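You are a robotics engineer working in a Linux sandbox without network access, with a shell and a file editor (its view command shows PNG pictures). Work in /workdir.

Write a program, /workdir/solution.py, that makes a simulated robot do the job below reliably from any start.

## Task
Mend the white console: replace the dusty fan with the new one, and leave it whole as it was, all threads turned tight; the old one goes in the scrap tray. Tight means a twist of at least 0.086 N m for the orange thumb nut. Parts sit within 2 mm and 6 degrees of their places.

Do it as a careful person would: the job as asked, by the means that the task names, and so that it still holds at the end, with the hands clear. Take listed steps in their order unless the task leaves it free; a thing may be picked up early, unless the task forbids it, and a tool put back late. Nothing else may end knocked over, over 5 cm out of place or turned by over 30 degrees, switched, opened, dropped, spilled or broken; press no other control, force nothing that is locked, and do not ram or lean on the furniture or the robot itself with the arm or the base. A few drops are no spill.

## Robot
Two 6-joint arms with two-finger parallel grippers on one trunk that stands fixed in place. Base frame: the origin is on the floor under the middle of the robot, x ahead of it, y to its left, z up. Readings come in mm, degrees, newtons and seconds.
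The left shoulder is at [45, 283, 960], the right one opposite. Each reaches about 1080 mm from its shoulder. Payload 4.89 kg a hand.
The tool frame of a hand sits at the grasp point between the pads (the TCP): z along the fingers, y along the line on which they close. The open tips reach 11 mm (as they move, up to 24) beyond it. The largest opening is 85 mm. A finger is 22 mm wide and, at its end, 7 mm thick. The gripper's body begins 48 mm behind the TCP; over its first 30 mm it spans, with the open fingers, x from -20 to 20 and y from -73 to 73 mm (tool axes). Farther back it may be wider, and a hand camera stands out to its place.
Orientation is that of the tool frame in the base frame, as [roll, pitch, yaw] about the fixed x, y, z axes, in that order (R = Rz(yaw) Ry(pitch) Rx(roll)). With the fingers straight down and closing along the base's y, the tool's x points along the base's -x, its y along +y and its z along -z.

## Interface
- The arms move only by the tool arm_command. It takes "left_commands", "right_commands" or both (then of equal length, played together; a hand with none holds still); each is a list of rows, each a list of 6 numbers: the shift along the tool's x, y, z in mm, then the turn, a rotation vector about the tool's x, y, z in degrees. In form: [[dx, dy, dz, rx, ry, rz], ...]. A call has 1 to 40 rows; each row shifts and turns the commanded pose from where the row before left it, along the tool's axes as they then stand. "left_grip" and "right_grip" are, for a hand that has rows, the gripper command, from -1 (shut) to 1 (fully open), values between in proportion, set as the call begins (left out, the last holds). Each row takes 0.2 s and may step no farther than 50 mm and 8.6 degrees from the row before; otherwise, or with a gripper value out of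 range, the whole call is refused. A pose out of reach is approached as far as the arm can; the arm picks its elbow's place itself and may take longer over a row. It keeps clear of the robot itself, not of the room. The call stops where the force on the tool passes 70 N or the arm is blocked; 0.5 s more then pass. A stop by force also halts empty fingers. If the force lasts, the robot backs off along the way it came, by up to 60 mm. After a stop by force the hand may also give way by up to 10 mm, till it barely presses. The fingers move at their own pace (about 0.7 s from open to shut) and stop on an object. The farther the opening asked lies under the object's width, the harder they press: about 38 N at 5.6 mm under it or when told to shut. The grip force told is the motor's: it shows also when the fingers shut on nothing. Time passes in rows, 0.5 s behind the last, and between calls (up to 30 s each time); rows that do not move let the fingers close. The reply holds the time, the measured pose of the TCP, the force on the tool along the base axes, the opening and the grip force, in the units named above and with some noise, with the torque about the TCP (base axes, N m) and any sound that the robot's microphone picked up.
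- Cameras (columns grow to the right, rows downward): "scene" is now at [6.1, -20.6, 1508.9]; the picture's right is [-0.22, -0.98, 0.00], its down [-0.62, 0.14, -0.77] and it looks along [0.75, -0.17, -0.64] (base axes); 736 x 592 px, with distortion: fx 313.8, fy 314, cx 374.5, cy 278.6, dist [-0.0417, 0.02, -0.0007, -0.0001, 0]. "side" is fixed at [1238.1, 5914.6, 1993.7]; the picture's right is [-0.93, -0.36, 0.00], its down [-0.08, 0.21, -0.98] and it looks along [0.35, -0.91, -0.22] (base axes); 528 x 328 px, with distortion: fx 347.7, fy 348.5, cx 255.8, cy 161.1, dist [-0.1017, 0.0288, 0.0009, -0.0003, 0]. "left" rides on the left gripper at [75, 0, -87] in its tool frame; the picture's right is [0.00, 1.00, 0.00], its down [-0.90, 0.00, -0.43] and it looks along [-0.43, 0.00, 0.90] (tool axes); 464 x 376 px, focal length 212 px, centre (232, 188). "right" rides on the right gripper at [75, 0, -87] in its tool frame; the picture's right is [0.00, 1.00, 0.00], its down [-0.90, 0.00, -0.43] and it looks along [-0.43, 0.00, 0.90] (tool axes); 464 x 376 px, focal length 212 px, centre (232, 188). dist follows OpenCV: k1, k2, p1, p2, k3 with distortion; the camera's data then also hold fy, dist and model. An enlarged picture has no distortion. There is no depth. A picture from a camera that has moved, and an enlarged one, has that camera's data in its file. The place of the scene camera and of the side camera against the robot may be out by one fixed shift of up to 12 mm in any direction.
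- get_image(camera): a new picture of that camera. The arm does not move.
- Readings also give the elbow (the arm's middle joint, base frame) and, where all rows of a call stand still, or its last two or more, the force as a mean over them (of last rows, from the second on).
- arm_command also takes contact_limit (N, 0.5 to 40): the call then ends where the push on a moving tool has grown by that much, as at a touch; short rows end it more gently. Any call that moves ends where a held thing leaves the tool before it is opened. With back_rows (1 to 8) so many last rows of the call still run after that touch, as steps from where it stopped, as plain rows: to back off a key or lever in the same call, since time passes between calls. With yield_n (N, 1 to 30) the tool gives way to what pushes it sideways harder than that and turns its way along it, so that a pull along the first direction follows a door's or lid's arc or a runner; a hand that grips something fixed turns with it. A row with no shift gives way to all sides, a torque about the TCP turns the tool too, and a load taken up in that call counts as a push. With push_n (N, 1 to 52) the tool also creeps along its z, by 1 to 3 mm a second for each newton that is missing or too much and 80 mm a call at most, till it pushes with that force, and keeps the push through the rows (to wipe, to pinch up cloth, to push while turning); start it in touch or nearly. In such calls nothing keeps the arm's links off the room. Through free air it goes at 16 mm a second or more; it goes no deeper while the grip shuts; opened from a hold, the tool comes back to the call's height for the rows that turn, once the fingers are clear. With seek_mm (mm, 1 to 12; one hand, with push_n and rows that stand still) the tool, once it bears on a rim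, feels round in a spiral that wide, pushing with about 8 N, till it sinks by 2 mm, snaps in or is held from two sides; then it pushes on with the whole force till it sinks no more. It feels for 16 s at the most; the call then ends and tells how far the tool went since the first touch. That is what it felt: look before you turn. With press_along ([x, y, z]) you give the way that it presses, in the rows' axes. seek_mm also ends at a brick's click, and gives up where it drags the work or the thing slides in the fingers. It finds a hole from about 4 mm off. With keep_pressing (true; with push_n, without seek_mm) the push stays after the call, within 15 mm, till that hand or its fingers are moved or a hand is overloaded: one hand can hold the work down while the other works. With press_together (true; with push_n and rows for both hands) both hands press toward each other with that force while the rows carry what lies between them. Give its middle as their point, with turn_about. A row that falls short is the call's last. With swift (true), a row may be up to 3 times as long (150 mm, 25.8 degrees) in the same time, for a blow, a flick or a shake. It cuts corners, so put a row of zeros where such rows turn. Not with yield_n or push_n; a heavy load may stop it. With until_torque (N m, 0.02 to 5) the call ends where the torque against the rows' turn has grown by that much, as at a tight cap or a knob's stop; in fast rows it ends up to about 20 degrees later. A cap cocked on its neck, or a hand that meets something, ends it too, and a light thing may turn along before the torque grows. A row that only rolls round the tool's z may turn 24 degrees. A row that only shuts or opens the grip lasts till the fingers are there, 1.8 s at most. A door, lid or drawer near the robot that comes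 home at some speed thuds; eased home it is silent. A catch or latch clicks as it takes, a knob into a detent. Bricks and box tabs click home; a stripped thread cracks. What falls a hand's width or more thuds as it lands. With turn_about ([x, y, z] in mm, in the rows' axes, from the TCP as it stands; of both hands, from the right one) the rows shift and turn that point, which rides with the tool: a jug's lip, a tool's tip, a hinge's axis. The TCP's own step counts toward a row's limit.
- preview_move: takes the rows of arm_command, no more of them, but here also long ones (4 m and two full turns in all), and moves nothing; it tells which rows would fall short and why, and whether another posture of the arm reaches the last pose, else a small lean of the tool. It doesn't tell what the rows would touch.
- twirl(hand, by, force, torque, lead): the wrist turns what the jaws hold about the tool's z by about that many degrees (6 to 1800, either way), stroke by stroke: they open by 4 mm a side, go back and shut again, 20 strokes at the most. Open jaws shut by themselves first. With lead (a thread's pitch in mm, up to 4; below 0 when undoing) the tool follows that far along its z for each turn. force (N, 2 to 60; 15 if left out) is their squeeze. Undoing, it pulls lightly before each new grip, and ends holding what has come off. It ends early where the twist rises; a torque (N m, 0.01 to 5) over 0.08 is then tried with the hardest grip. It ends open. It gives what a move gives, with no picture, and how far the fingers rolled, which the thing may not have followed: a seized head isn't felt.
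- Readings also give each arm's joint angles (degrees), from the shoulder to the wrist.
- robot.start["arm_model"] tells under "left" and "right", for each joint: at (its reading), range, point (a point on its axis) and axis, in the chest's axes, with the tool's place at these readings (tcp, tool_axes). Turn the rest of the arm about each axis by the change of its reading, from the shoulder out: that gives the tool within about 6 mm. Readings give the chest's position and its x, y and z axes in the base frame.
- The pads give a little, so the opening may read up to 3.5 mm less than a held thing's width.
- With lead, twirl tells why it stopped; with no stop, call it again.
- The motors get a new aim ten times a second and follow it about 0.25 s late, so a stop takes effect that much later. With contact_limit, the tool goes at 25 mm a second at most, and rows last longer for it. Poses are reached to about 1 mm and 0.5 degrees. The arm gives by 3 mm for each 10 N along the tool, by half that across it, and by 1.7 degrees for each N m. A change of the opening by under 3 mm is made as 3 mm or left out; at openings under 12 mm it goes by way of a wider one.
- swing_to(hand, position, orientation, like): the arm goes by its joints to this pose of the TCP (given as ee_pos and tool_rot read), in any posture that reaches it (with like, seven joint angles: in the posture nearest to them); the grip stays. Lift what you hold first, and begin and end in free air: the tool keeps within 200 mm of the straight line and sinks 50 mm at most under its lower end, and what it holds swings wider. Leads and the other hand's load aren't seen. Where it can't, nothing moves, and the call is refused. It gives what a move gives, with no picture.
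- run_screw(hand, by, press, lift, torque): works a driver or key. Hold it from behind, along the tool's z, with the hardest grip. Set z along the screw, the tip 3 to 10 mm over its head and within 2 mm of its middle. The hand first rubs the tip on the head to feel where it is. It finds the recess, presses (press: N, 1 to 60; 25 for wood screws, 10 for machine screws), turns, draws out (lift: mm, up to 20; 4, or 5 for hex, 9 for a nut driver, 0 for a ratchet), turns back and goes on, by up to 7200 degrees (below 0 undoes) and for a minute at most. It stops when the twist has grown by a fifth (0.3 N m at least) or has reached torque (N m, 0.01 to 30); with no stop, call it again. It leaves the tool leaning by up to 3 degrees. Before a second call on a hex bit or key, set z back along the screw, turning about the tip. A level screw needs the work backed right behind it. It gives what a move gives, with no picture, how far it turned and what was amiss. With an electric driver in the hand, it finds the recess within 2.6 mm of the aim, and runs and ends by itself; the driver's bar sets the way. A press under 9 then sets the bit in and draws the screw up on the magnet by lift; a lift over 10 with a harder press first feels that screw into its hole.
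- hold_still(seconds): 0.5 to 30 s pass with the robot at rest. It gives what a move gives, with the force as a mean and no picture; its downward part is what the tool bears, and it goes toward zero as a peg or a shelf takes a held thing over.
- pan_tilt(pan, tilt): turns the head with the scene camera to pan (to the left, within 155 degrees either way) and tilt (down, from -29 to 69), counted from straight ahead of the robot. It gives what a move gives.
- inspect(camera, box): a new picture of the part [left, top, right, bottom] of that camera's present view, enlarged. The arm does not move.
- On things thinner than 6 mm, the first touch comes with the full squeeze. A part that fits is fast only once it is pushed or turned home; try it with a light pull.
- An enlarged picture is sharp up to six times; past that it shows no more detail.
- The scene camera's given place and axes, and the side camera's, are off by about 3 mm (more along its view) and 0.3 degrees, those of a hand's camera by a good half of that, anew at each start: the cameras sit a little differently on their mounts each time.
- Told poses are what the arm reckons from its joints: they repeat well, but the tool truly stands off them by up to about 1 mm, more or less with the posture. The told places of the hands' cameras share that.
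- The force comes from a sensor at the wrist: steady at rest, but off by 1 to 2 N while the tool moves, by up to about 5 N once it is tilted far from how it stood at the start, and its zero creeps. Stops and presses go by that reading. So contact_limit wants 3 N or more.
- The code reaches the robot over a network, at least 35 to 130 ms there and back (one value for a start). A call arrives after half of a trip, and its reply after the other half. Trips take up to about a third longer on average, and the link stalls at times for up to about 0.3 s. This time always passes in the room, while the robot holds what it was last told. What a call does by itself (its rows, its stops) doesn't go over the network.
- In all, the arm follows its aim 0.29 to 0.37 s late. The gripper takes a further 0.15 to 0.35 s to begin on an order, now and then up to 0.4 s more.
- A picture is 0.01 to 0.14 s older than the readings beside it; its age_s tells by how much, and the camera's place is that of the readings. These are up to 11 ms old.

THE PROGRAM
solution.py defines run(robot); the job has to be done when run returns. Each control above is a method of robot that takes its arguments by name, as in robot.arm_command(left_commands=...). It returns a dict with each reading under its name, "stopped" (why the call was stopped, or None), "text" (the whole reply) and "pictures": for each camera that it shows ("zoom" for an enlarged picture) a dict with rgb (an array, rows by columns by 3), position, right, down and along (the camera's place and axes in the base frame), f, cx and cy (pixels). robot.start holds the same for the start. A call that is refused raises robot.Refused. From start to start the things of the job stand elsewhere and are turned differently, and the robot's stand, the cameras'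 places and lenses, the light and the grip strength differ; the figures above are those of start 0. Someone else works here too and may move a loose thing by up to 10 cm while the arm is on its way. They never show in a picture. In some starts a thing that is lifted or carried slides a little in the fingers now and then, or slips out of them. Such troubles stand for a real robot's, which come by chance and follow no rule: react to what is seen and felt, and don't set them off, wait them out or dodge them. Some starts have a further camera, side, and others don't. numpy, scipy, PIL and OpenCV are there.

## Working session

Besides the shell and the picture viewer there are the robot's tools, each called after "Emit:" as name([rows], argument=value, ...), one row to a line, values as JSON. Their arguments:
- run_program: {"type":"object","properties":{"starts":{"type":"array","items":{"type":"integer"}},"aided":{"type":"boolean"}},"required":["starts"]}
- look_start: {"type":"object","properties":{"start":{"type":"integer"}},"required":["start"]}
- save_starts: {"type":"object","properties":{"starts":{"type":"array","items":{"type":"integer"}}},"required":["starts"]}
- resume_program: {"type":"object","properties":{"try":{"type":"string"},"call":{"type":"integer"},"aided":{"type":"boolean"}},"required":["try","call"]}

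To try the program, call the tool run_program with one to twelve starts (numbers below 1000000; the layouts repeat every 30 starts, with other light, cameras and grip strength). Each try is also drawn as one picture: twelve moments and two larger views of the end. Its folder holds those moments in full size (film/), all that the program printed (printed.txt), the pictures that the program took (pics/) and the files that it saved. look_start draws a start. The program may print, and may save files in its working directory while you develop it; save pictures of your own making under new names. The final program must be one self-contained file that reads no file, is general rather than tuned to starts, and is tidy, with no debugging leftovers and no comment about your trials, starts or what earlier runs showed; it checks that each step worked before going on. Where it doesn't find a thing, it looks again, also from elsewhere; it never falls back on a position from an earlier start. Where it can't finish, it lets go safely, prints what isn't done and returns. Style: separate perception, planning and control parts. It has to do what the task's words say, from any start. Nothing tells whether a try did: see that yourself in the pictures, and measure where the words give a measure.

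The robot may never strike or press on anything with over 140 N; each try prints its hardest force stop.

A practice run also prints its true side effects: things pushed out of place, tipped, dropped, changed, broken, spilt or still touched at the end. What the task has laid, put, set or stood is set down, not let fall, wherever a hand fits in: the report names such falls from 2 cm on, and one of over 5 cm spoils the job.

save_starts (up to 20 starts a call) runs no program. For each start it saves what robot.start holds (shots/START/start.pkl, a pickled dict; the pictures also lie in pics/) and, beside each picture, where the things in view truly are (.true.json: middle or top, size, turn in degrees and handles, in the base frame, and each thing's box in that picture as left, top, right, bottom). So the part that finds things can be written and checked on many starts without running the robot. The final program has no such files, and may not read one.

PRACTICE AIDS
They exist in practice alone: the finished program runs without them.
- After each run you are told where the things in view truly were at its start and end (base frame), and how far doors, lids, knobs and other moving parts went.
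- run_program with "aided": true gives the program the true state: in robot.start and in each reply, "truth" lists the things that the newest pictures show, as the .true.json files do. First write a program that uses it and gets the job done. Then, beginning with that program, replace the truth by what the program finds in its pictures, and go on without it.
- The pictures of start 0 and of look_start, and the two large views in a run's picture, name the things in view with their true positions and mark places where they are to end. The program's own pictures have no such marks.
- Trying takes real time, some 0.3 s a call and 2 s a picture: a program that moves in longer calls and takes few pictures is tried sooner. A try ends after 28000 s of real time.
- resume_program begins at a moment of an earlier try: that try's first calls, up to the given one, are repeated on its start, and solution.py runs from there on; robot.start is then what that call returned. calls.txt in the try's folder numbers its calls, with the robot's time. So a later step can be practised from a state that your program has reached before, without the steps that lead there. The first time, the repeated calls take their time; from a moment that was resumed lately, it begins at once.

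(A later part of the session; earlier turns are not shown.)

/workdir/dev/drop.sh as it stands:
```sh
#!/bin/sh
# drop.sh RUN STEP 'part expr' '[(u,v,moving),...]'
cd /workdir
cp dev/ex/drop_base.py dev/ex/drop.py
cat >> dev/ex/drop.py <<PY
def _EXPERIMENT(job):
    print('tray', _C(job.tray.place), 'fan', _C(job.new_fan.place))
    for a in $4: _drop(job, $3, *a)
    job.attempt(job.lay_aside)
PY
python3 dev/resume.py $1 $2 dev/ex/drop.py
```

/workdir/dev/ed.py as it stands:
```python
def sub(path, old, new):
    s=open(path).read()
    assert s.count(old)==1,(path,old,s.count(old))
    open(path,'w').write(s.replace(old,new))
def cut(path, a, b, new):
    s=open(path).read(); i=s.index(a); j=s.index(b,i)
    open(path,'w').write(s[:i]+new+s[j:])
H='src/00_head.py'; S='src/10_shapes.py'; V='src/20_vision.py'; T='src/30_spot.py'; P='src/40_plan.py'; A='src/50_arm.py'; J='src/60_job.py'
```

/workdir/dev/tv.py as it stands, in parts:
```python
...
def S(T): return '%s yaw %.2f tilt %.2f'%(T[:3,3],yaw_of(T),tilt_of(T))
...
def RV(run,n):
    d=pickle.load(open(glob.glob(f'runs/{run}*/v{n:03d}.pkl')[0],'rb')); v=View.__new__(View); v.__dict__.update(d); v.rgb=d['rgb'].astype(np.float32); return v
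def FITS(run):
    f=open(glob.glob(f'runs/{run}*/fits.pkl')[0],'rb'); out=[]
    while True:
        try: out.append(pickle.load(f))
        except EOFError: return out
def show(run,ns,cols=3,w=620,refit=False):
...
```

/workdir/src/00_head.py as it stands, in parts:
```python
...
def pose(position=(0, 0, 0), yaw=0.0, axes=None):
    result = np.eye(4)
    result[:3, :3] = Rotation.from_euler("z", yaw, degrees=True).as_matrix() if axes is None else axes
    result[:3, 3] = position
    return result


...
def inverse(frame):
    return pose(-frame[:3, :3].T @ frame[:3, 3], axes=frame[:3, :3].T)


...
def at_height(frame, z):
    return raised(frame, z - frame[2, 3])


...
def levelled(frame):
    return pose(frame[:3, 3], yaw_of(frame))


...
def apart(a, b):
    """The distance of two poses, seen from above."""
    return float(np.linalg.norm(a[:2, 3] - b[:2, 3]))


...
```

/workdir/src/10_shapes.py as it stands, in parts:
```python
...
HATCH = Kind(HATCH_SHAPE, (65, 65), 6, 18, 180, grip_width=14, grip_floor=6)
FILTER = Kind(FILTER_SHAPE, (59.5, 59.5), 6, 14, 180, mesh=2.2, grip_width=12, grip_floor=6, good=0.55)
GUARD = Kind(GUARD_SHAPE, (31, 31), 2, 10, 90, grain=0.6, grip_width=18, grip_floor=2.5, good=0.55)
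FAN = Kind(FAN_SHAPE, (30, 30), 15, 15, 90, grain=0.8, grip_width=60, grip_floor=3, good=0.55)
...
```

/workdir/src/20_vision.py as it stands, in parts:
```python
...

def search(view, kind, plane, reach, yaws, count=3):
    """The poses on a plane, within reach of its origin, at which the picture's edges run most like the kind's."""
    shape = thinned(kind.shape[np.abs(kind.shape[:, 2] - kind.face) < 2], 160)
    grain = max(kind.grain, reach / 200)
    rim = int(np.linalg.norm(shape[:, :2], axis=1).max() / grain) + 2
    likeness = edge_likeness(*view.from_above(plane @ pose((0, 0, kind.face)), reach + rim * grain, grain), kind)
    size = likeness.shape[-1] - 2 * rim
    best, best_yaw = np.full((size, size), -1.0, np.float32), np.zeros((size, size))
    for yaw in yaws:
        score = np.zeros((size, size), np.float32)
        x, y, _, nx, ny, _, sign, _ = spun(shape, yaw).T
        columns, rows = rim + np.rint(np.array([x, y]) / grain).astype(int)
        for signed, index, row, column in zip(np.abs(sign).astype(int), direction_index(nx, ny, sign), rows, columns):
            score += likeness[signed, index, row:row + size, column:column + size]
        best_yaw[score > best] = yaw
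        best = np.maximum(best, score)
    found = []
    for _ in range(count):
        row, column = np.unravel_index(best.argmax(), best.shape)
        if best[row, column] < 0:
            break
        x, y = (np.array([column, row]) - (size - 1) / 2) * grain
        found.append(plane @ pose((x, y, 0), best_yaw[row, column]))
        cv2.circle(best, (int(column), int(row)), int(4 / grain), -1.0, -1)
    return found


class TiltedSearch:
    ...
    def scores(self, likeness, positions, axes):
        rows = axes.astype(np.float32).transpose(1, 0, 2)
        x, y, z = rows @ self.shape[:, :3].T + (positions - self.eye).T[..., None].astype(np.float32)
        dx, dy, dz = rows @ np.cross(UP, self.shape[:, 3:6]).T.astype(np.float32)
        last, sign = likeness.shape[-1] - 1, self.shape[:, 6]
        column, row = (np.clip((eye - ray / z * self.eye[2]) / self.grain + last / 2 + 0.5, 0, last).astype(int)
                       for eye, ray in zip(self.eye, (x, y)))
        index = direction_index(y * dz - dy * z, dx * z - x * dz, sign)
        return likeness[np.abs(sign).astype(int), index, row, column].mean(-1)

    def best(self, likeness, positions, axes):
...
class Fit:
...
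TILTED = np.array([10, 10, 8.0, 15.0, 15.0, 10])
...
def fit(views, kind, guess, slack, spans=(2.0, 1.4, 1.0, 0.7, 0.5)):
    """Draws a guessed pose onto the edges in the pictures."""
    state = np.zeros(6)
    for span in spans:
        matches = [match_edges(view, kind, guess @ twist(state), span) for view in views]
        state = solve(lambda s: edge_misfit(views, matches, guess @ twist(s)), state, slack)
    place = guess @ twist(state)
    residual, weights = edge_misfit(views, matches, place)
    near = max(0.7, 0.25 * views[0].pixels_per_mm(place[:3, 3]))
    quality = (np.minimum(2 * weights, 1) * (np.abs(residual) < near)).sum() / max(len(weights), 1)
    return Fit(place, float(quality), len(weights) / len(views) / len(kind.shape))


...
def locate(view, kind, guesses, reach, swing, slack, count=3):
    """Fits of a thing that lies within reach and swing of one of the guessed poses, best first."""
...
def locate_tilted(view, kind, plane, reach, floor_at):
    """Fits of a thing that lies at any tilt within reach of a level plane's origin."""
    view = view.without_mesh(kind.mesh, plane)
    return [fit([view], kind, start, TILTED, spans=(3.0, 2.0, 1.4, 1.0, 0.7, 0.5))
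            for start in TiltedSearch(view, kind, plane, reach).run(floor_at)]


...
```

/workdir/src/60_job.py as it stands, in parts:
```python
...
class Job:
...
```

```bash
cd /workdir && dev/full 030_start13 'DROP guard -20' 'zzz' 260 | grep -v "TRUE \(new\|dus\|ora\)" | head -50 | sed 's/right hand out of reach, approached as far as the arm can//'; python3 -c "
exec(open('dev/tv.py').read()); show('030_start13',[3,4,5,6,7,8],3,500)"
```

```text
DROP guard -20 0 [-21.4    2.55 -27.56] y1.08 t0.12 tilt 11
take guard t251 #131
find guard t251 #131
  #132 t252  n3 {'t_grip': 1.0} [-19.53  -0.1  160.44] y0.08 t0.41 j68 F [-0.6, 0.8, -1.1] Tz -0.01 w 85.1 0.0 
    fit v4 GUARD [-21.81   1.15 -23.04] y1.48 t9.47 vs guess [34.32  2.29 54.96 -9.51 -1.21  1.39] q [0.89, 0.88, 0.73, 0.64] seen 1.00 1.3s
examine guard t252 #133
  #134 t258  n6 {'t_grip': 1.0} [224.32 -32.41  85.03] y8.84 t26.71 j36 F [-0.7, 0.3, -1.4] Tz -0.05 w 85.1 0.0 
  #136 t259  n2 {'t_grip': 1.0} [147.09 -28.97  79.65] y9.25 t29.93 j38 F [-0.9, 0.4, -0.6] Tz -0.04 w 85.1 0.0 
    fit v5 GUARD [ 93.59 -29.36   2.01] y32.25 t61.88 vs guess [-5.45  0.33 19.09  9.72 61.14  5.77] q [0.25, 0.2, 0.2, 0.2] seen 1.00 0.6s
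    fit v6 GUARD [ 93.63 -28.21  11.47] y15.73 t64.93 vs guess [-5.14  1.45 28.55 15.1  63.19 -8.07] q [0.28, 0.27, 0.27, 0.26] seen 1.00 0.6s
examine guard t259 #137
  #138 t263  n8 {} [146.81 -28.55  79.55] y-170.05 t30.16 j-143 F [-1.2, -0.1, -0.9] Tz -0.07 w 85.1 0.1 
  #139 t264  n2 {'t_grip': 1.0} [ 61.55 -39.41  78.94] y-170.45 t29.62 j-138 F [-0.7, 0.0, -0.8] Tz -0.04 w 85.1 0.0 
  #141 t265  n2 {'t_grip': 1.0} [146.81 -28.69  80.85] y-170.85 t30.16 j-142 F [-1.6, 0.8, -0.7] Tz -0.04 w 85.1 0.0 
    fit v7 GUARD [ 89.17 -25.74   6.82] y-169.56 t50.72 vs guess [  8.92  -4.87  23.88   1.94 -50.7   -1.18] q [0.27, 0.26, 0.25, 0.24] seen 1.00 0.5s
    fit v8 GUARD [ 91.99 -18.4   10.12] y-172.27 t66.14 vs guess [  4.5  -11.38  27.18 -14.46 -64.67 -12.27] q [0.35, 0.34, 0.32, 0.3] seen 0.99 0.5s
examine guard t265 #142
  #143 t269  n8 {} [146.95 -28.83  80.35] y21.04 t30.20 j27 F [-1.0, 0.7, -1.9] Tz -0.03 w 85.1 0.1 
  #144 t270  n2 {'t_grip': 1.0} [214.03  -7.18  84.28] y19.82 t26.13 j28 F [-0.5, 0.6, -1.1] Tz -0.03 w 85.1 0.1 
  #146 t271  n2 {'t_grip': 1.0} [143.32 -12.08  79.49] y21.74 t29.98 j28 F [-0.7, 0.2, -1.4] Tz -0.02 w 85.1 0.1 
    fit v9 GUARD [93.47 -8.1   4.52] y46.99 t61.20 vs guess [-1.21  5.32  4.55 19.88 57.89  0.89] q [0.28, 0.26, 0.25, 0.25] seen 1.00 0.5s
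    fit v10 GUARD [94.98 -4.21  4.01] y27.01 t63.41 vs guess [  2.     7.99   4.04  24.83  58.58 -15.7 ] q [0.29, 0.27, 0.27, 0.26] seen 1.00 0.5s
examine guard t271 #147
  #148 t275  n8 {} [143.82 -12.14  78.79] y-158.26 t30.14 j-152 F [-1.2, 0.7, -1.5] Tz -0.05 w 85.1 0.1 
  #149 t276  n2 {'t_grip': 1.0} [ 62.04 -36.8   80.25] y-158.56 t29.95 j-149 F [-0.6, 0.0, -1.3] Tz -0.04 w 85.1 0.0 
  #151 t277  n2 {'t_grip': 1.0} [143.61 -12.08  80.09] y-158.56 t29.95 j-152 F [-1.0, 0.6, -1.6] Tz -0.03 w 85.1 0.0 
    fit v11 GUARD [87.29 -3.3  12.63] y-159.54 t42.24 vs guess [  4.28 -12.54  12.65 -24.83 -34.3  -15.59] q [0.3, 0.3, 0.28, 0.28] seen 1.00 0.5s
    fit v12 GUARD [86.38 -4.37 12.89] y-157.15 t58.54 vs guess [  5.59 -12.05  12.91 -28.36 -51.52 -18.73] q [0.35, 0.34, 0.34, 0.33] seen 1.00 0.5s
  #153 t281  n9 {} [143.75 -11.93  79.69] y-3.05 t29.77 j49 F [-1.3, 0.6, -1.1] Tz -0.04 w 85.1 0.0 
  #154 t283  n4 {'t_grip': 1.0} [ 70.06  -0.61 161.32] y-0.02 t0.38 j62 F [0.1, 0.1, -0.7] Tz -0.02 w 85.1 0.1 
    fit v13 GUARD [-21.13   1.36 -23.04] y1.16 t10.14 vs guess [-55.22   2.78  54.96 -10.24  -0.52   1.12] q [0.94, 0.93, 0.63, 0.6] seen 1.00 1.2s
examine guard t283 #155
  #156 t289  n5 {} [ 70.35  -0.61 160.52] y-106.12 t0.22 j168 F [0.3, 0.3, -1.0] Tz -0.01 w 85.1 0.1 
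  #157 t291  n5 {'t_grip': 1.0} [ 147.47 -196.27   79.5 ] y-114.25 t30.05 j155 F [1.0, 2.6, -0.9] Tz -0.09 w 85.1 0.0 
  #159 t292  n2 {'t_grip': 1.0} [ 173.74 -117.11   79.66] y-114.75 t30.43 j160 F [0.7, 2.4, -1.3] Tz -0.15 w 85.1 0.1 
    fit v14 GUARD [188.96 -73.07  13.96] y-126.90 t63.84 vs guess [-14.94   5.29  14.14 -46.85  44.66  32.66] q [0.21, 0.21, 0.21, 0.21] seen 1.00 0.5s
    fit v15 GUARD [188.57 -73.99   1.04] y-134.76 t2.42 vs guess [-14.05   5.78   1.23   1.29  -2.17   6.38] q [0.18, 0.15, 0.15, 0.14] seen 1.00 0.5s
examine guard t292 #160
  #161 t296  n8 {} [ 173.88 -116.4    79.57] y65.85 t30.21 j-20 F [0.1, 2.0, -0.8] Tz -0.12 w 85.1 0.0 
  #162 t298  n2 {'t_grip': 1.0} [203.32 -38.58  81.02] y65.15 t30.24 j-17 F [0.1, 2.4, -1.0] Tz -0.17 w 85.1 0.1 
  #164 t300  n2 {'t_grip': 1.0} [ 174.02 -115.69   79.17] y65.45 t30.05 j-20 F [0.4, 1.7, -0.6] Tz -0.11 w 85.1 0.0 
    fit v16 GUARD [168.6  -77.39  19.89] y33.05 t76.38 vs guess [ -3.62   4.14  20.07  55.07 -54.01  27.13] q [0.22, 0.22, 0.22, 0.22] seen 1.00 0.5s
    fit v17 GUARD [183.51 -89.07   0.74] y48.44 t0.65 vs guess [  0.64 -14.35   0.95   0.08   0.7    9.56] q [0.27, 0.24, 0.23, 0.21] seen 1.00 0.5s
examine guard t300 #165
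  #166 t303  n8 {} [ 174.09 -115.76   78.57] y-122.35 t30.07 j167 F [0.3, 1.8, -0.8] Tz -0.13 w 85.1 0.0 
  #167 t304  n2 {'t_grip': 1.0} [ 175.06 -205.     79.68] y-121.85 t30.36 j160 F [0.8, 2.4, -0.8] Tz -0.13 w 85.1 0.0 
  #169 t306  n2 {'t_grip': 1.0} [ 210.52 -127.95   79.94] y-121.35 t29.87 j163 F [0.0, 2.0, -0.7] Tz -0.16 w 85.1 0.0 
    fit v18 GUARD [221.53 -75.41 -27.35] y-174.75 t80.65 vs guess [ -8.27   7.26  -0.16 -53.98  60.39  18.98] q [0.33, 0.3, 0.28, 0.27] seen 1.00 0.5s
    fit v19 GUARD [218.64 -78.16 -27.49] y-137.57 t69.10 vs guess [ -4.45   8.43  -0.29 -56.76  41.89  38.63] q [0.29, 0.28, 0.28, 0.27] seen 1.00 0.5s
examine guard t306 #170
```

View /workdir/dev/t.png

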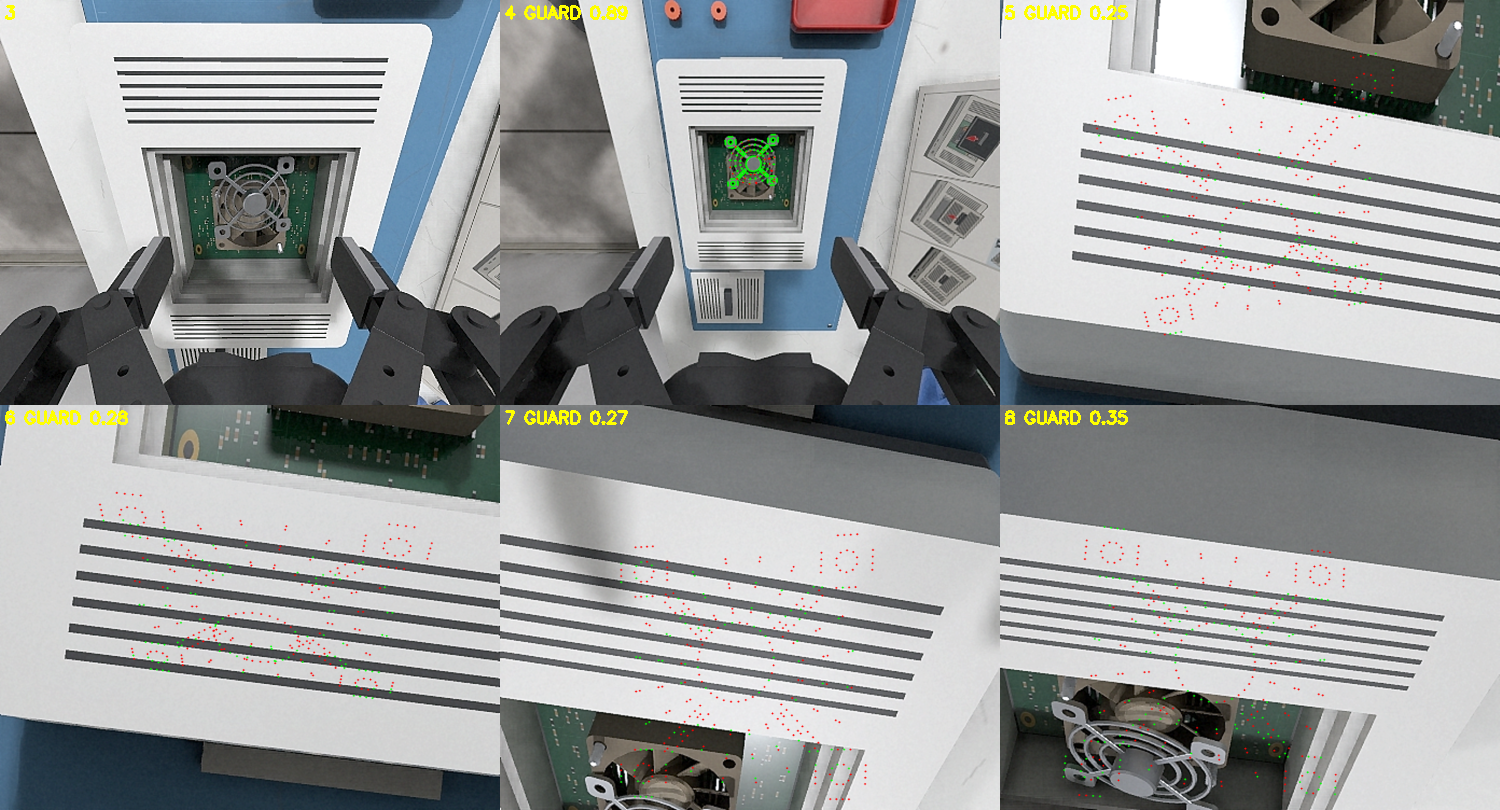

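```bash
cd /workdir && python3 - <<'EOF'
exec(open('dev/ed.py').read())
sub(V,'''def search(view, kind, plane''','''def squareness(eye, positions, normals):
    """1 for faces that are turned well toward the eye, down to 0 for those seen edge-on, which fit any line."""
    rays = eye - positions
    return np.clip(2 * (rays * normals).sum(-1) / np.linalg.norm(rays, axis=-1), 0, 1)


def search(view, kind, plane''')
sub(V,'''        return likeness[np.abs(sign).astype(int), index, row, column].mean(-1)
''','''        scores = likeness[np.abs(sign).astype(int), index, row, column].mean(-1)
        return scores * squareness(self.eye, positions, axes[..., 2])
''')
sub(V,'''    return Fit(place, float(quality), len''','''    quality *= squareness(views[0].camera[:3, 3], place[:3, 3], place[:3, 2])
    return Fit(place, float(quality), len''')
EOF
cat > dev/t3.py <<'EOF'
exec(open('dev/tv.py').read())
def floor_at(c):
    j=Job.__new__(Job); j.console=c; return j.floor_at
def tl(run,n,kind):
    v=RV(run,n); c=v.console; t=time.process_time()
    fs=sorted(locate_tilted(v,kind,at_height(levelled(v.tool),c[2,3]-30),120,floor_at(c)),key=lambda f:-f.merit)
    out=[]
    for f in fs:
        if all(apart(f.place,o.place)>8 for o in out): out.append(f)
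    print(run,n,'%.1fs'%(time.process_time()-t),[(round(f.merit,2),S(inverse(c)@f.place)) for f in out[:3]])
if __name__=='__main__':
    for n in (4,13): tl('030_start13',n,GUARD)
    for n in (13,21,34): tl('029_start13',n,FILTER)
    for n in (3,11,29,44): tl('028_start13',n,HATCH)
EOF
python3 dev/t3.py; dev/drop.sh 020_start13 6 job.guard '[(-20,0,0),(-45,10,0),(-62,-10,0),(-95,0,0),(-118,-30,0),(-135,-30,0),(-150,-30,0),(-180,-40,0),(-190,35,0),(-240,-50,0),(140,0,0),(10,5,0),(-128,0,0)]'
```

```text
030_start13 4 2.8s [(0.9, '[-21.88   1.13 -22.79] yaw -88.78 tilt 9.94'), (0.65, '[-30.44   0.81   2.18] yaw -179.32 tilt 28.28'), (0.54, '[  2.82   3.81 -39.46] yaw 98.13 tilt 11.45')]
030_start13 13 2.7s [(0.94, '[-21.13   1.35 -23.  ] yaw -88.86 tilt 10.92'), (0.56, '[ 20.37 -12.09   6.43] yaw -13.96 tilt 64.89'), (0.55, '[ 9.94 -8.99  3.69] yaw -97.56 tilt 56.89')]
029_start13 13 1.2s [(0.6, '[140.39  29.32 -28.09] yaw -0.80 tilt 43.84'), (0.56, '[40.    3.18 18.82] yaw -89.16 tilt 34.21'), (0.56, '[129.81  29.82  -1.28] yaw -176.72 tilt 45.49')]
029_start13 21 1.2s [(0.98, '[167.23   3.21 -27.23] yaw -0.08 tilt 33.79'), (0.65, '[152.3    2.53  -9.7 ] yaw -91.07 tilt 25.46'), (0.59, '[228.42 -34.57 -21.06] yaw -175.64 tilt 57.20')]
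029_start13 34 1.3s [(0.96, '[-137.51  -33.05  -17.39] yaw -179.99 tilt 56.14'), (0.64, '[-24.11  -1.54 -18.4 ] yaw 1.67 tilt 5.61'), (0.62, '[-67.27  -9.62  27.46] yaw -85.88 tilt 18.99')]
028_start13 3 1.2s [(0.82, '[138.81  29.91 -19.28] yaw 2.05 tilt 49.55'), (0.77, '[130.36  29.6   -9.28] yaw -177.97 tilt 49.67'), (0.56, '[107.27  28.83  17.73] yaw 1.84 tilt 49.52')]
028_start13 11 1.1s [(0.89, '[142.73  -0.78 -20.17] yaw 179.94 tilt 48.35'), (0.37, '[155.38   0.93 -64.59] yaw 176.46 tilt 43.61'), (0.32, '[124.95  -1.52  22.44] yaw -179.10 tilt 46.12')]
028_start13 29 1.2s [(0.94, '[  -0.77 -123.62  -41.63] yaw -0.06 tilt 43.09'), (0.84, '[ -14.   -121.08  -11.21] yaw 179.90 tilt 48.48'), (0.84, '[   5.62 -128.6   -51.99] yaw 179.77 tilt 42.07')]
028_start13 44 1.2s [(0.55, '[133.63 -21.78 -14.51] yaw -178.15 tilt 49.03'), (0.45, '[142.11 -11.31 -36.24] yaw -178.08 tilt 47.46'), (0.35, '[145.02 -20.12 -50.5 ] yaw -174.23 tilt 41.29')]
1627 solution.py
try 020_start13 call 116
```

```bash
cd /workdir && python3 - <<'EOF'
exec(open('dev/ed.py').read())
sub(V,'np.clip(2 * (rays * normals)','np.clip(2.8 * (rays * normals)')
sub(S,'grip_width=12, grip_floor=6, good=0.55)','grip_width=12, grip_floor=6)')
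EOF
cat > dev/t4.py <<'EOF'
exec(open('dev/tv.py').read())
# false positives in the well
for run in ('020_start13','020_start7','020_start10','020_start1/'):
    F=FITS(run) if run[-1]!='/' else None
    if F is None: continue
    ns=[f[0] for f in F if f[1]=='CONSOLE']
    for n in ns:
        v=RV(run,n)
        if v.load: continue
        c=v.console; nxt=[f[1] for f in F if f[0] in (n,n+1) and f[1]!='CONSOLE'][:1]
        out=[]
        for name,kind,z in (('H',HATCH,-6),('F',FILTER,-18),('G',GUARD,-27),('fan',FAN,-42)):
            gs=[c@pose((0,0,z),y) for y in (0,90)]
            out.append('%s %.2f'%(name,locate(v,kind,gs,14,10,TILTED,count=2)[0].merit))
        print(run,n,nxt,out)
EOF
python3 dev/t4.py; dev/drop.sh 020_start13 6 job.guard '[(-20,0,0),(-45,10,0),(-62,-10,0),(-95,0,0),(-118,-30,0),(-135,-30,0),(-150,-30,0),(-180,-40,0),(-190,35,0),(-240,-50,0),(140,0,0),(10,5,0),(-128,0,0)]'
```

```text
020_start13 7 ['HATCH'] ['H 0.99', 'F 0.67', 'G 0.34', 'fan 0.43']
020_start13 9 ['FILTER'] ['H 0.55', 'F 0.90', 'G 0.67', 'fan 0.73']
020_start13 11 ['NUT'] ['H 0.28', 'F 0.52', 'G 0.76', 'fan 0.64']
020_start13 14 ['NUT'] ['H 0.34', 'F 0.57', 'G 0.80', 'fan 0.63']
020_start13 17 ['GUARD'] ['H 0.38', 'F 0.50', 'G 0.84', 'fan 0.68']
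020_start13 20 ['FAN'] ['H 0.29', 'F 0.57', 'G 0.45', 'fan 0.89']
020_start13 29 ['FAN'] ['H 0.32', 'F 0.59', 'G 0.45', 'fan 0.88']
020_start13 34 ['GUARD'] ['H 0.32', 'F 0.44', 'G 0.89', 'fan 0.69']
020_start13 50 ['NUT'] ['H 0.32', 'F 0.62', 'G 0.87', 'fan 0.64']
020_start13 56 ['NUT'] ['H 0.33', 'F 0.59', 'G 0.81', 'fan 0.64']
020_start13 60 ['FILTER'] ['H 0.55', 'F 0.97', 'G 0.64', 'fan 0.72']
020_start13 63 ['HATCH'] ['H 1.00', 'F 0.65', 'G 0.37', 'fan 0.47']
020_start13 66 ['HATCH'] ['H 0.99', 'F 0.65', 'G 0.38', 'fan 0.40']
020_start7 6 ['HATCH'] ['H 1.00', 'F 0.59', 'G 0.34', 'fan 0.40']
020_start7 8 ['FILTER'] ['H 0.49', 'F 0.91', 'G 0.64', 'fan 0.70']
020_start7 10 ['NUT'] ['H 0.27', 'F 0.51', 'G 0.71', 'fan 0.60']
020_start7 13 ['NUT'] ['H 0.29', 'F 0.46', 'G 0.78', 'fan 0.63']
020_start7 16 ['GUARD'] ['H 0.31', 'F 0.53', 'G 0.79', 'fan 0.62']
020_start7 19 ['FAN'] ['H 0.26', 'F 0.54', 'G 0.41', 'fan 0.91']
020_start7 28 ['FAN'] ['H 0.27', 'F 0.54', 'G 0.39', 'fan 0.88']
020_start7 36 ['GUARD'] ['H 0.29', 'F 0.51', 'G 0.86', 'fan 0.64']
020_start7 47 ['NUT'] ['H 0.30', 'F 0.49', 'G 0.82', 'fan 0.63']
020_start7 58 ['NUT'] ['H 0.30', 'F 0.59', 'G 0.76', 'fan 0.61']
020_start10 7 ['HATCH'] ['H 1.00', 'F 0.61', 'G 0.33', 'fan 0.45']
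020_start10 9 ['FILTER'] ['H 0.48', 'F 0.91', 'G 0.63', 'fan 0.71']
020_start10 11 ['NUT'] ['H 0.29', 'F 0.56', 'G 0.73', 'fan 0.64']
020_start10 14 ['NUT'] ['H 0.32', 'F 0.53', 'G 0.80', 'fan 0.62']
020_start10 17 ['GUARD'] ['H 0.35', 'F 0.50', 'G 0.81', 'fan 0.61']
020_start10 20 ['FAN'] ['H 0.26', 'F 0.54', 'G 0.46', 'fan 0.89']
020_start10 29 ['FAN'] ['H 0.29', 'F 0.50', 'G 0.41', 'fan 0.87']
020_start10 34 ['GUARD'] ['H 0.33', 'F 0.51', 'G 0.86', 'fan 0.67']
020_start10 65 ['NUT'] ['H 0.30', 'F 0.51', 'G 0.82', 'fan 0.62']
020_start10 71 ['NUT'] ['H 0.30', 'F 0.52', 'G 0.78', 'fan 0.60']
020_start10 85 ['FILTER'] ['H 0.46', 'F 0.93', 'G 0.62', 'fan 0.73']
020_start10 90 ['HATCH'] ['H 0.99', 'F 0.58', 'G 0.36', 'fan 0.42']
020_start10 93 ['HATCH'] ['H 1.00', 'F 0.58', 'G 0.35', 'fan 0.43']
1627 solution.py
try 020_start13 call 116
```

Emit:
resume_program(try="020_start13", call=116, aided=true)

```text
start 13: the program ran to its end; ended at 541 s after 217 calls; force stops 2, the hardest at 70 N; side effects: none; picture: runs/031_start13/film.png
truly, at the start (base frame, mm): new fan middle [520.0, 134.0, 757.0], turned 48.0 degrees; fan hatch middle [746.0, -4.0, 821.0], turned -45.0 degrees; scrap top [661.0, 216.0, 754.0], turned -45.0 degrees; white console middle [746.0, -4.0, 784.0], turned -45.0 degrees; scrap tray middle [661.0, 216.0, 762.0], turned -45.0 degrees; yellow small plug middle [569.0, 358.0, 749.0], turned 135.0 degrees; blue flat plug middle [548.0, 391.0, 749.0], turned 135.0 degrees; console work board middle [767.0, 18.0, 749.0], turned -45.0 degrees; purple small plug middle [513.0, 410.0, 749.0], turned 135.0 degrees; red flat plug middle [493.0, 443.0, 749.0], turned 135.0 degrees; yellow lead middle [669.0, 458.0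, 747.0]; green small plug middle [459.0, 463.0, 749.0], turned 135.0 degrees; blue lead middle [649.0, 492.0, 747.0]
truly, at the end (base frame, mm): new fan middle [520.0, 134.0, 757.0], turned 48.0 degrees; fan guard middle [715.0, 11.0, 795.0], turned -135.0 degrees; dust filter middle [395.0, 246.0, 747.0], turned -46.0 degrees; orange thumb nut middle [562.0, 62.0, 755.0], turned -93.0 degrees; orange thumb nut middle [597.0, 96.0, 755.0], turned -92.0 degrees; fan hatch middle [896.0, -211.0, 759.0], turned -45.0 degrees; dusty fan middle [747.0, -4.0, 783.0], turned -45.0 degrees; scrap top [661.0, 216.0, 754.0], turned -45.0 degrees; white console middle [746.0, -4.0, 784.0], turned -45.0 degrees; console work board middle [767.0, 18.0, 749.0], turned -45.0 degrees; scrap tray middle [661.0, 216.0, 762.0], turned -45.0 degrees; console leaflet middle [1046.0, 167.0, 873.0], turned -38.0 degrees; green lead middle [559.0, 563.0, 747.0]; yellow small plug middle [569.0, 358.0, 749.0], turned 135.0 degrees; green small plug middle [459.0, 463.0, 749.0], turned 135.0 degrees
tray [-216.41   94.26  -66.96] y-0.09 t0.97 fan [-259.34  -62.3   -68.4 ] y2.88 t3.95
DROP guard -20 0 0 -> [-21.4    2.55 -27.55] y1.08 t0.12 tilt 11
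    back in 21s, 14 calls, views 3-7 True [ 0.62  0.25  0.02 -0.1  -0.04  0.23] [-21.39   1.03  22.44] y1.08 t0.12 tilt 0
DROP guard -45 10 0 -> [-42.62   9.59 -26.54] y-89.92 t0.12 tilt 29
    back in 18s, 14 calls, views 8-12 True [ 1.28  0.24  1.05 -0.04  0.16 -0.1 ] [-44.74  10.19  23.47] y-89.92 t0.12 tilt 0
DROP guard -62 -10 0 -> [-32.7  -11.56 -50.58] y-89.92 t0.12 tilt 128
Setback: the arm did not get to where it was sent.
Setback: the arm did not get to where it was sent.
Setback: the arm did not get to where it was sent.
Setback: the arm did not get to where it was sent.
Setback: the arm did not get to where it was sent.
Setback: the arm did not get to where it was sent.
Setback: the arm did not get to where it was sent.
Stopped: the arm did not get to where it was sent. Not done: experiment.
time 541.4 calls 333 views 70
```

```bash
cd /workdir && ls && wc -l src/*.py && cat src/00_head.py src/10_shapes.py
```

```text
__pycache__
dev
pics
runs
shots
solution.py
src
start0
   94 src/00_head.py
  142 src/10_shapes.py
  354 src/20_vision.py
  117 src/30_spot.py
  175 src/40_plan.py
  143 src/50_arm.py
  490 src/60_job.py
 1515 total
"""Replace the dusty fan of the white console.

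From the top down the console holds a hatch, a dust filter, two thumb nuts, a wire guard and the fan,
which sits on two studs. The right hand takes these out one by one, lays them on free spots, puts the
old fan in the scrap tray, and builds the stack up again round the new fan.

Lengths are in mm and angles in degrees. A pose is a 4 x 4 matrix in the base frame.
"""
from copy import copy
from dataclasses import dataclass
from itertools import product

import cv2
import numpy as np
from scipy.spatial.transform import Rotation

UP = np.array([0.0, 0.0, 1.0])


# ======================================================================================================
# Poses
# ======================================================================================================

def pose(position=(0, 0, 0), yaw=0.0, axes=None):
    result = np.eye(4)
    result[:3, :3] = Rotation.from_euler("z", yaw, degrees=True).as_matrix() if axes is None else axes
    result[:3, 3] = position
    return result


def twist(step):
    """The pose of a shift and a rotation vector, six numbers in all."""
    return pose(step[:3], axes=Rotation.from_rotvec(step[3:], degrees=True).as_matrix())


def untwist(frame):
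    return np.r_[frame[:3, 3], Rotation.from_matrix(frame[:3, :3]).as_rotvec(degrees=True)]


def inverse(frame):
    return pose(-frame[:3, :3].T @ frame[:3, 3], axes=frame[:3, :3].T)


def carry(frame, points):
    return np.asarray(points, float) @ frame[:3, :3].T + frame[:3, 3]


def raised(frame, height):
    return pose(frame[:3, 3] + height * UP, axes=frame[:3, :3])


def at_height(frame, z):
    return raised(frame, z - frame[2, 3])


def yaw_of(frame):
    return float(np.degrees(np.arctan2(frame[1, 0], frame[0, 0])))


def tilt_of(frame):
    """How far the frame's z stands from the vertical, up or down."""
    return float(np.degrees(np.arccos(min(1.0, abs(frame[2, 2])))))


def levelled(frame):
    return pose(frame[:3, 3], yaw_of(frame))


def trued(frame, limit=2.0):
    """The pose, levelled if it is tilted by no more than a measurement may be out."""
    return levelled(frame) if tilt_of(frame) < limit else frame


def eased(frame, limit):
    """The pose, tilted back toward the level as far as it is tilted beyond a limit."""
    excess = max(tilt_of(frame) - limit, 0)
    axis = np.cross(frame[:3, 2], UP) / np.sin(np.radians(limit + excess))
    return pose(frame[:3, 3], axes=Rotation.from_rotvec(excess * axis, degrees=True).as_matrix() @ frame[:3, :3])


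def apart(a, b):
    """The distance of two poses, seen from above."""
    return float(np.linalg.norm(a[:2, 3] - b[:2, 3]))


def wrap(angle, period=360.0):
    return (angle + period / 2) % period - period / 2


def turned_near(frame, yaw, period):
    """The pose, among those that look alike every period degrees, whose yaw is nearest to the given one."""
    return frame @ pose(yaw=period * round(wrap(yaw - yaw_of(frame)) / period))


# ======================================================================================================
# Perception: what the things look like
# ======================================================================================================
# A shape is a set of points on a thing's edges, one row each: position (3), the normal in the plane of
# the edge (3), a sign (1 if the normal points to the brighter side, -1 to the darker, 0 if unknown) and
# a side (1 if the edge shows only where its normal points toward the camera, -1 only away from it).

def edge(start, end, z, sign=0, spacing=3.0):
    """A straight edge. Its normal points to the right of the way from start to end."""
    start, end = np.array(start, float), np.array(end, float)
    length = np.linalg.norm(end - start)
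    count = max(1, round(length / spacing))
    way = (end - start) / length
    xy = start + np.outer((np.arange(count) + 0.5) / count * length, way)
    return np.c_[xy, np.tile([z, way[1], -way[0], 0.0, sign, 0], (count, 1))]


def box(centre, half, z, sign=0, spacing=3.0, corner=0.0):
    """The four sides of a rectangle, less its corners, with the normals outward."""
    (x, y), (a, b) = centre, half
    c, d = a - corner, b - corner
    return np.vstack([edge((x - c, y - b), (x + c, y - b), z, sign, spacing),
                      edge((x + a, y - d), (x + a, y + d), z, sign, spacing),
                      edge((x + c, y + b), (x - c, y + b), z, sign, spacing),
                      edge((x - a, y + d), (x - a, y - d), z, sign, spacing)])


def circle(centre, radius, z, sign=0, count=24):
    angle = (np.arange(count) + 0.5) * 2 * np.pi / count
    normal = np.c_[np.cos(angle), np.sin(angle)]
    return np.c_[centre + radius * normal, np.full(count, z), normal, np.tile([0, sign, 0], (count, 1))]


def spun(shape, *angles):
    """Copies of a shape, turned about its z."""
    turns = [pose(yaw=angle) for angle in angles]
    return np.vstack([np.c_[carry(t, shape[:, :3]), carry(t, shape[:, 3:6]), shape[:, 6:]] for t in turns])


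def lifted(shape, height):
    return shape + [0, 0, height, 0, 0, 0, 0, 0]


def near_side(shape):
    return shape + [0, 0, 0, 0, 0, 0, 0, 1]


def far_side(shape):
    return shape - [0, 0, 0, 0, 0, 0, 0, 1]


@dataclass(eq=False)
class Kind:
    """A sort of thing. Its frame sits in the middle of its underside."""
    shape: np.ndarray
    half: tuple             # half of its length and of its width
    face: float             # the height of the face that holds most of the shape
    height: float
    period: float           # it looks the same after a turn by this much
    grain: float = 1.0      # the size of a pixel in a search for it
    mesh: float = 0.0       # the pitch of a mesh of bright wires on it, which are no edges
    channel: tuple = (0.3, 0.5, 0.2)    # the mix of red, green and blue to which the signs apply
    grip_width: float = 0.0
    grip_floor: float = 0.0             # the height down to which the finger tips may reach
    good: float = 0.7                   # the least quality of a true fit

    @property
    def radius(self):
        return float(np.hypot(*self.half))

    @property
    def body(self):
        """A box round the thing, with its low and its high corner."""
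        return np.array([[(-self.half[0], -self.half[1], 0), (*self.half, self.face)]], float)

    @property
    def corners(self):
        return np.array(list(product(*zip(*self.body[0]))))

    def surround(self, place, margin):
        """The corners of a box that is a margin wider than the thing at this place."""
        return carry(place, self.corners + margin * np.sign(self.corners * [1, 1, 0]))


STUD_PITCH = 25.0           # the studs stand this far from the middle along both of the console's axes
QUARTERS = (0, 90, 180, 270)

CONSOLE_VENTS = spun(np.vstack([box((80 + 6 * i, 0), (1.0, 70), 0, 1, 10, 0.5) for i in range(6)]), 0, 180)
HATCH_VENTS = spun(np.vstack([box((0, 18 + 6 * i), (52, 1.2), 6, 1, 8, 0.7) for i in range(7)]), 0, 180)
HATCH_SHAPE = np.vstack([HATCH_VENTS, far_side(box((0, 0), (29.6, 6.7), 17, 1, 3, 3)),
                         near_side(box((0, 0), (30, 7), 6.5, 1, 3, 3))])
FILTER_SHAPE = np.vstack([box((0, 0), (53.5, 53.5), 6, 1, 5, 2), box((0, 0), (22, 6), 14, -1, 2, 1),
                          far_side(box((0, 0), (59.5, 59.5), 6, 0, 8, 2)),
                          near_side(box((0, 0), (59.5, 59.5), 0, 0, 8, 2))])
FAN_SHAPE = np.vstack([box((0, 0), (30, 30), 15, 0, 2.5, 5), circle((0, 0), 27.25, 15, 0, 48),
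                       spun(circle((25, 25), 2.5, 15, 1, 10), *QUARTERS), circle((0, 0), 8.5, 14, 0, 24),
                       near_side(box((0, 0), (30, 30), 0, 0, 2.5, 5))])
GUARD_SHAPE = np.vstack([spun(np.vstack([box((25, 25), (6, 6), 2, 0, 1.5, 3), circle((25, 25), 2.5, 2, 0, 10)]),
                              *QUARTERS),
                         spun(np.vstack([edge((12, 1.5), (27, 1.5), 2, 0, 2), edge((12, -1.5), (27, -1.5), 2, 0, 2)]),
                              45, 135, 225, 315),
                         *[circle((0, 0), r + side, 1.85, 0, 20) for r in (15, 21, 27) for side in (-0.6, 0.4)],
                         circle((0, 0), 9, 9.5, 0, 32)])
NUT_SHAPE = np.vstack([circle((0, 0), 8.0, 10, -1, 48), circle((0, 0), 2.2, 10, 1, 16),
                       near_side(circle((0, 0), 7.9, 1.8, -1, 48))])
TRAY_SHAPE = box((0, 0), (57.5, 52.5), 25, -1, 4, 10)

HATCH = Kind(HATCH_SHAPE, (65, 65), 6, 18, 180, grip_width=14, grip_floor=6)
FILTER = Kind(FILTER_SHAPE, (59.5, 59.5), 6, 14, 180, mesh=2.2, grip_width=12, grip_floor=6)
GUARD = Kind(GUARD_SHAPE, (31, 31), 2, 10, 90, grain=0.6, grip_width=18, grip_floor=2.5, good=0.55)
FAN = Kind(FAN_SHAPE, (30, 30), 15, 15, 90, grain=0.8, grip_width=60, grip_floor=3, good=0.55)
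NUT = Kind(NUT_SHAPE, (8, 8), 10, 10, 1, grain=0.6, channel=(1.0, -0.4, -0.6), grip_width=16, grip_floor=0.3,
           good=0.55)
TRAY = Kind(TRAY_SHAPE, (57.5, 52.5), 25, 25, 180, grain=1.5, channel=(1.0, -0.6, -0.4), good=0.55)

# The console's frame sits in the middle of its top, with x along its length. Heights count from there.
CONSOLE = Kind(np.vstack([CONSOLE_VENTS, box((0, 0), (65.5, 65.5), 0, 1, 5, 3)]), (125, 90), 0, 0, 180)
CLOSED_CONSOLE = Kind(np.vstack([CONSOLE_VENTS, lifted(HATCH_SHAPE, -6)]), (125, 90), 0, 12, 180)
HATCH_SEAT, FILTER_SEAT, NUT_SEAT, GUARD_SEAT, FAN_SEAT = -6.0, -18.0, -25.0, -27.0, -42.0
STUD_TOP, BOARD_TOP, BENCH_TOP = -17.0, -68.0, -78.0
TRAY_FLOOR = 4.0
WELL_HALF = 52.0
WELL_EDGES = np.vstack([box((0, 0), (half, half), z)[:, :3] for half, z in ((65.5, 0), (60, -6), (WELL_HALF, -18))])
CONSOLE_BODY = np.array([[(-128, -93, -68), (128, 93, 1)]], float)


def tip_reach(opening):
    """How far the finger tips stand out beyond the TCP."""
    return float(np.interp(opening, [0, 14, 26, 40, 60, 70, 85], [24.2, 24.4, 23.8, 22.2, 18.8, 16.1, 11.0]))


def gripper_boxes(opening):
    """The hand as boxes in the tool frame, each with its low and its high corner."""
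    inner, tip = opening / 2, tip_reach(opening)
    finger = [[(-11.5, inner, tip - 39), (11.5, inner + 8, tip)],
              [(-8, inner + 6, tip - 50), (8, inner + 15, tip - 14)],
              [(-14, inner + 5, tip - 55), (14, inner + 26, tip - 31)],
              [(-20, min(inner + 2, 30), -75), (20, min(inner + 40, 73), tip - 42)]]
    other = [[(low[0], -high[1], low[2]), (high[0], -low[1], high[2])] for low, high in finger]
    return np.array(finger + other + [[(-30, -42, -150), (30, 42, -62)]], float)
```

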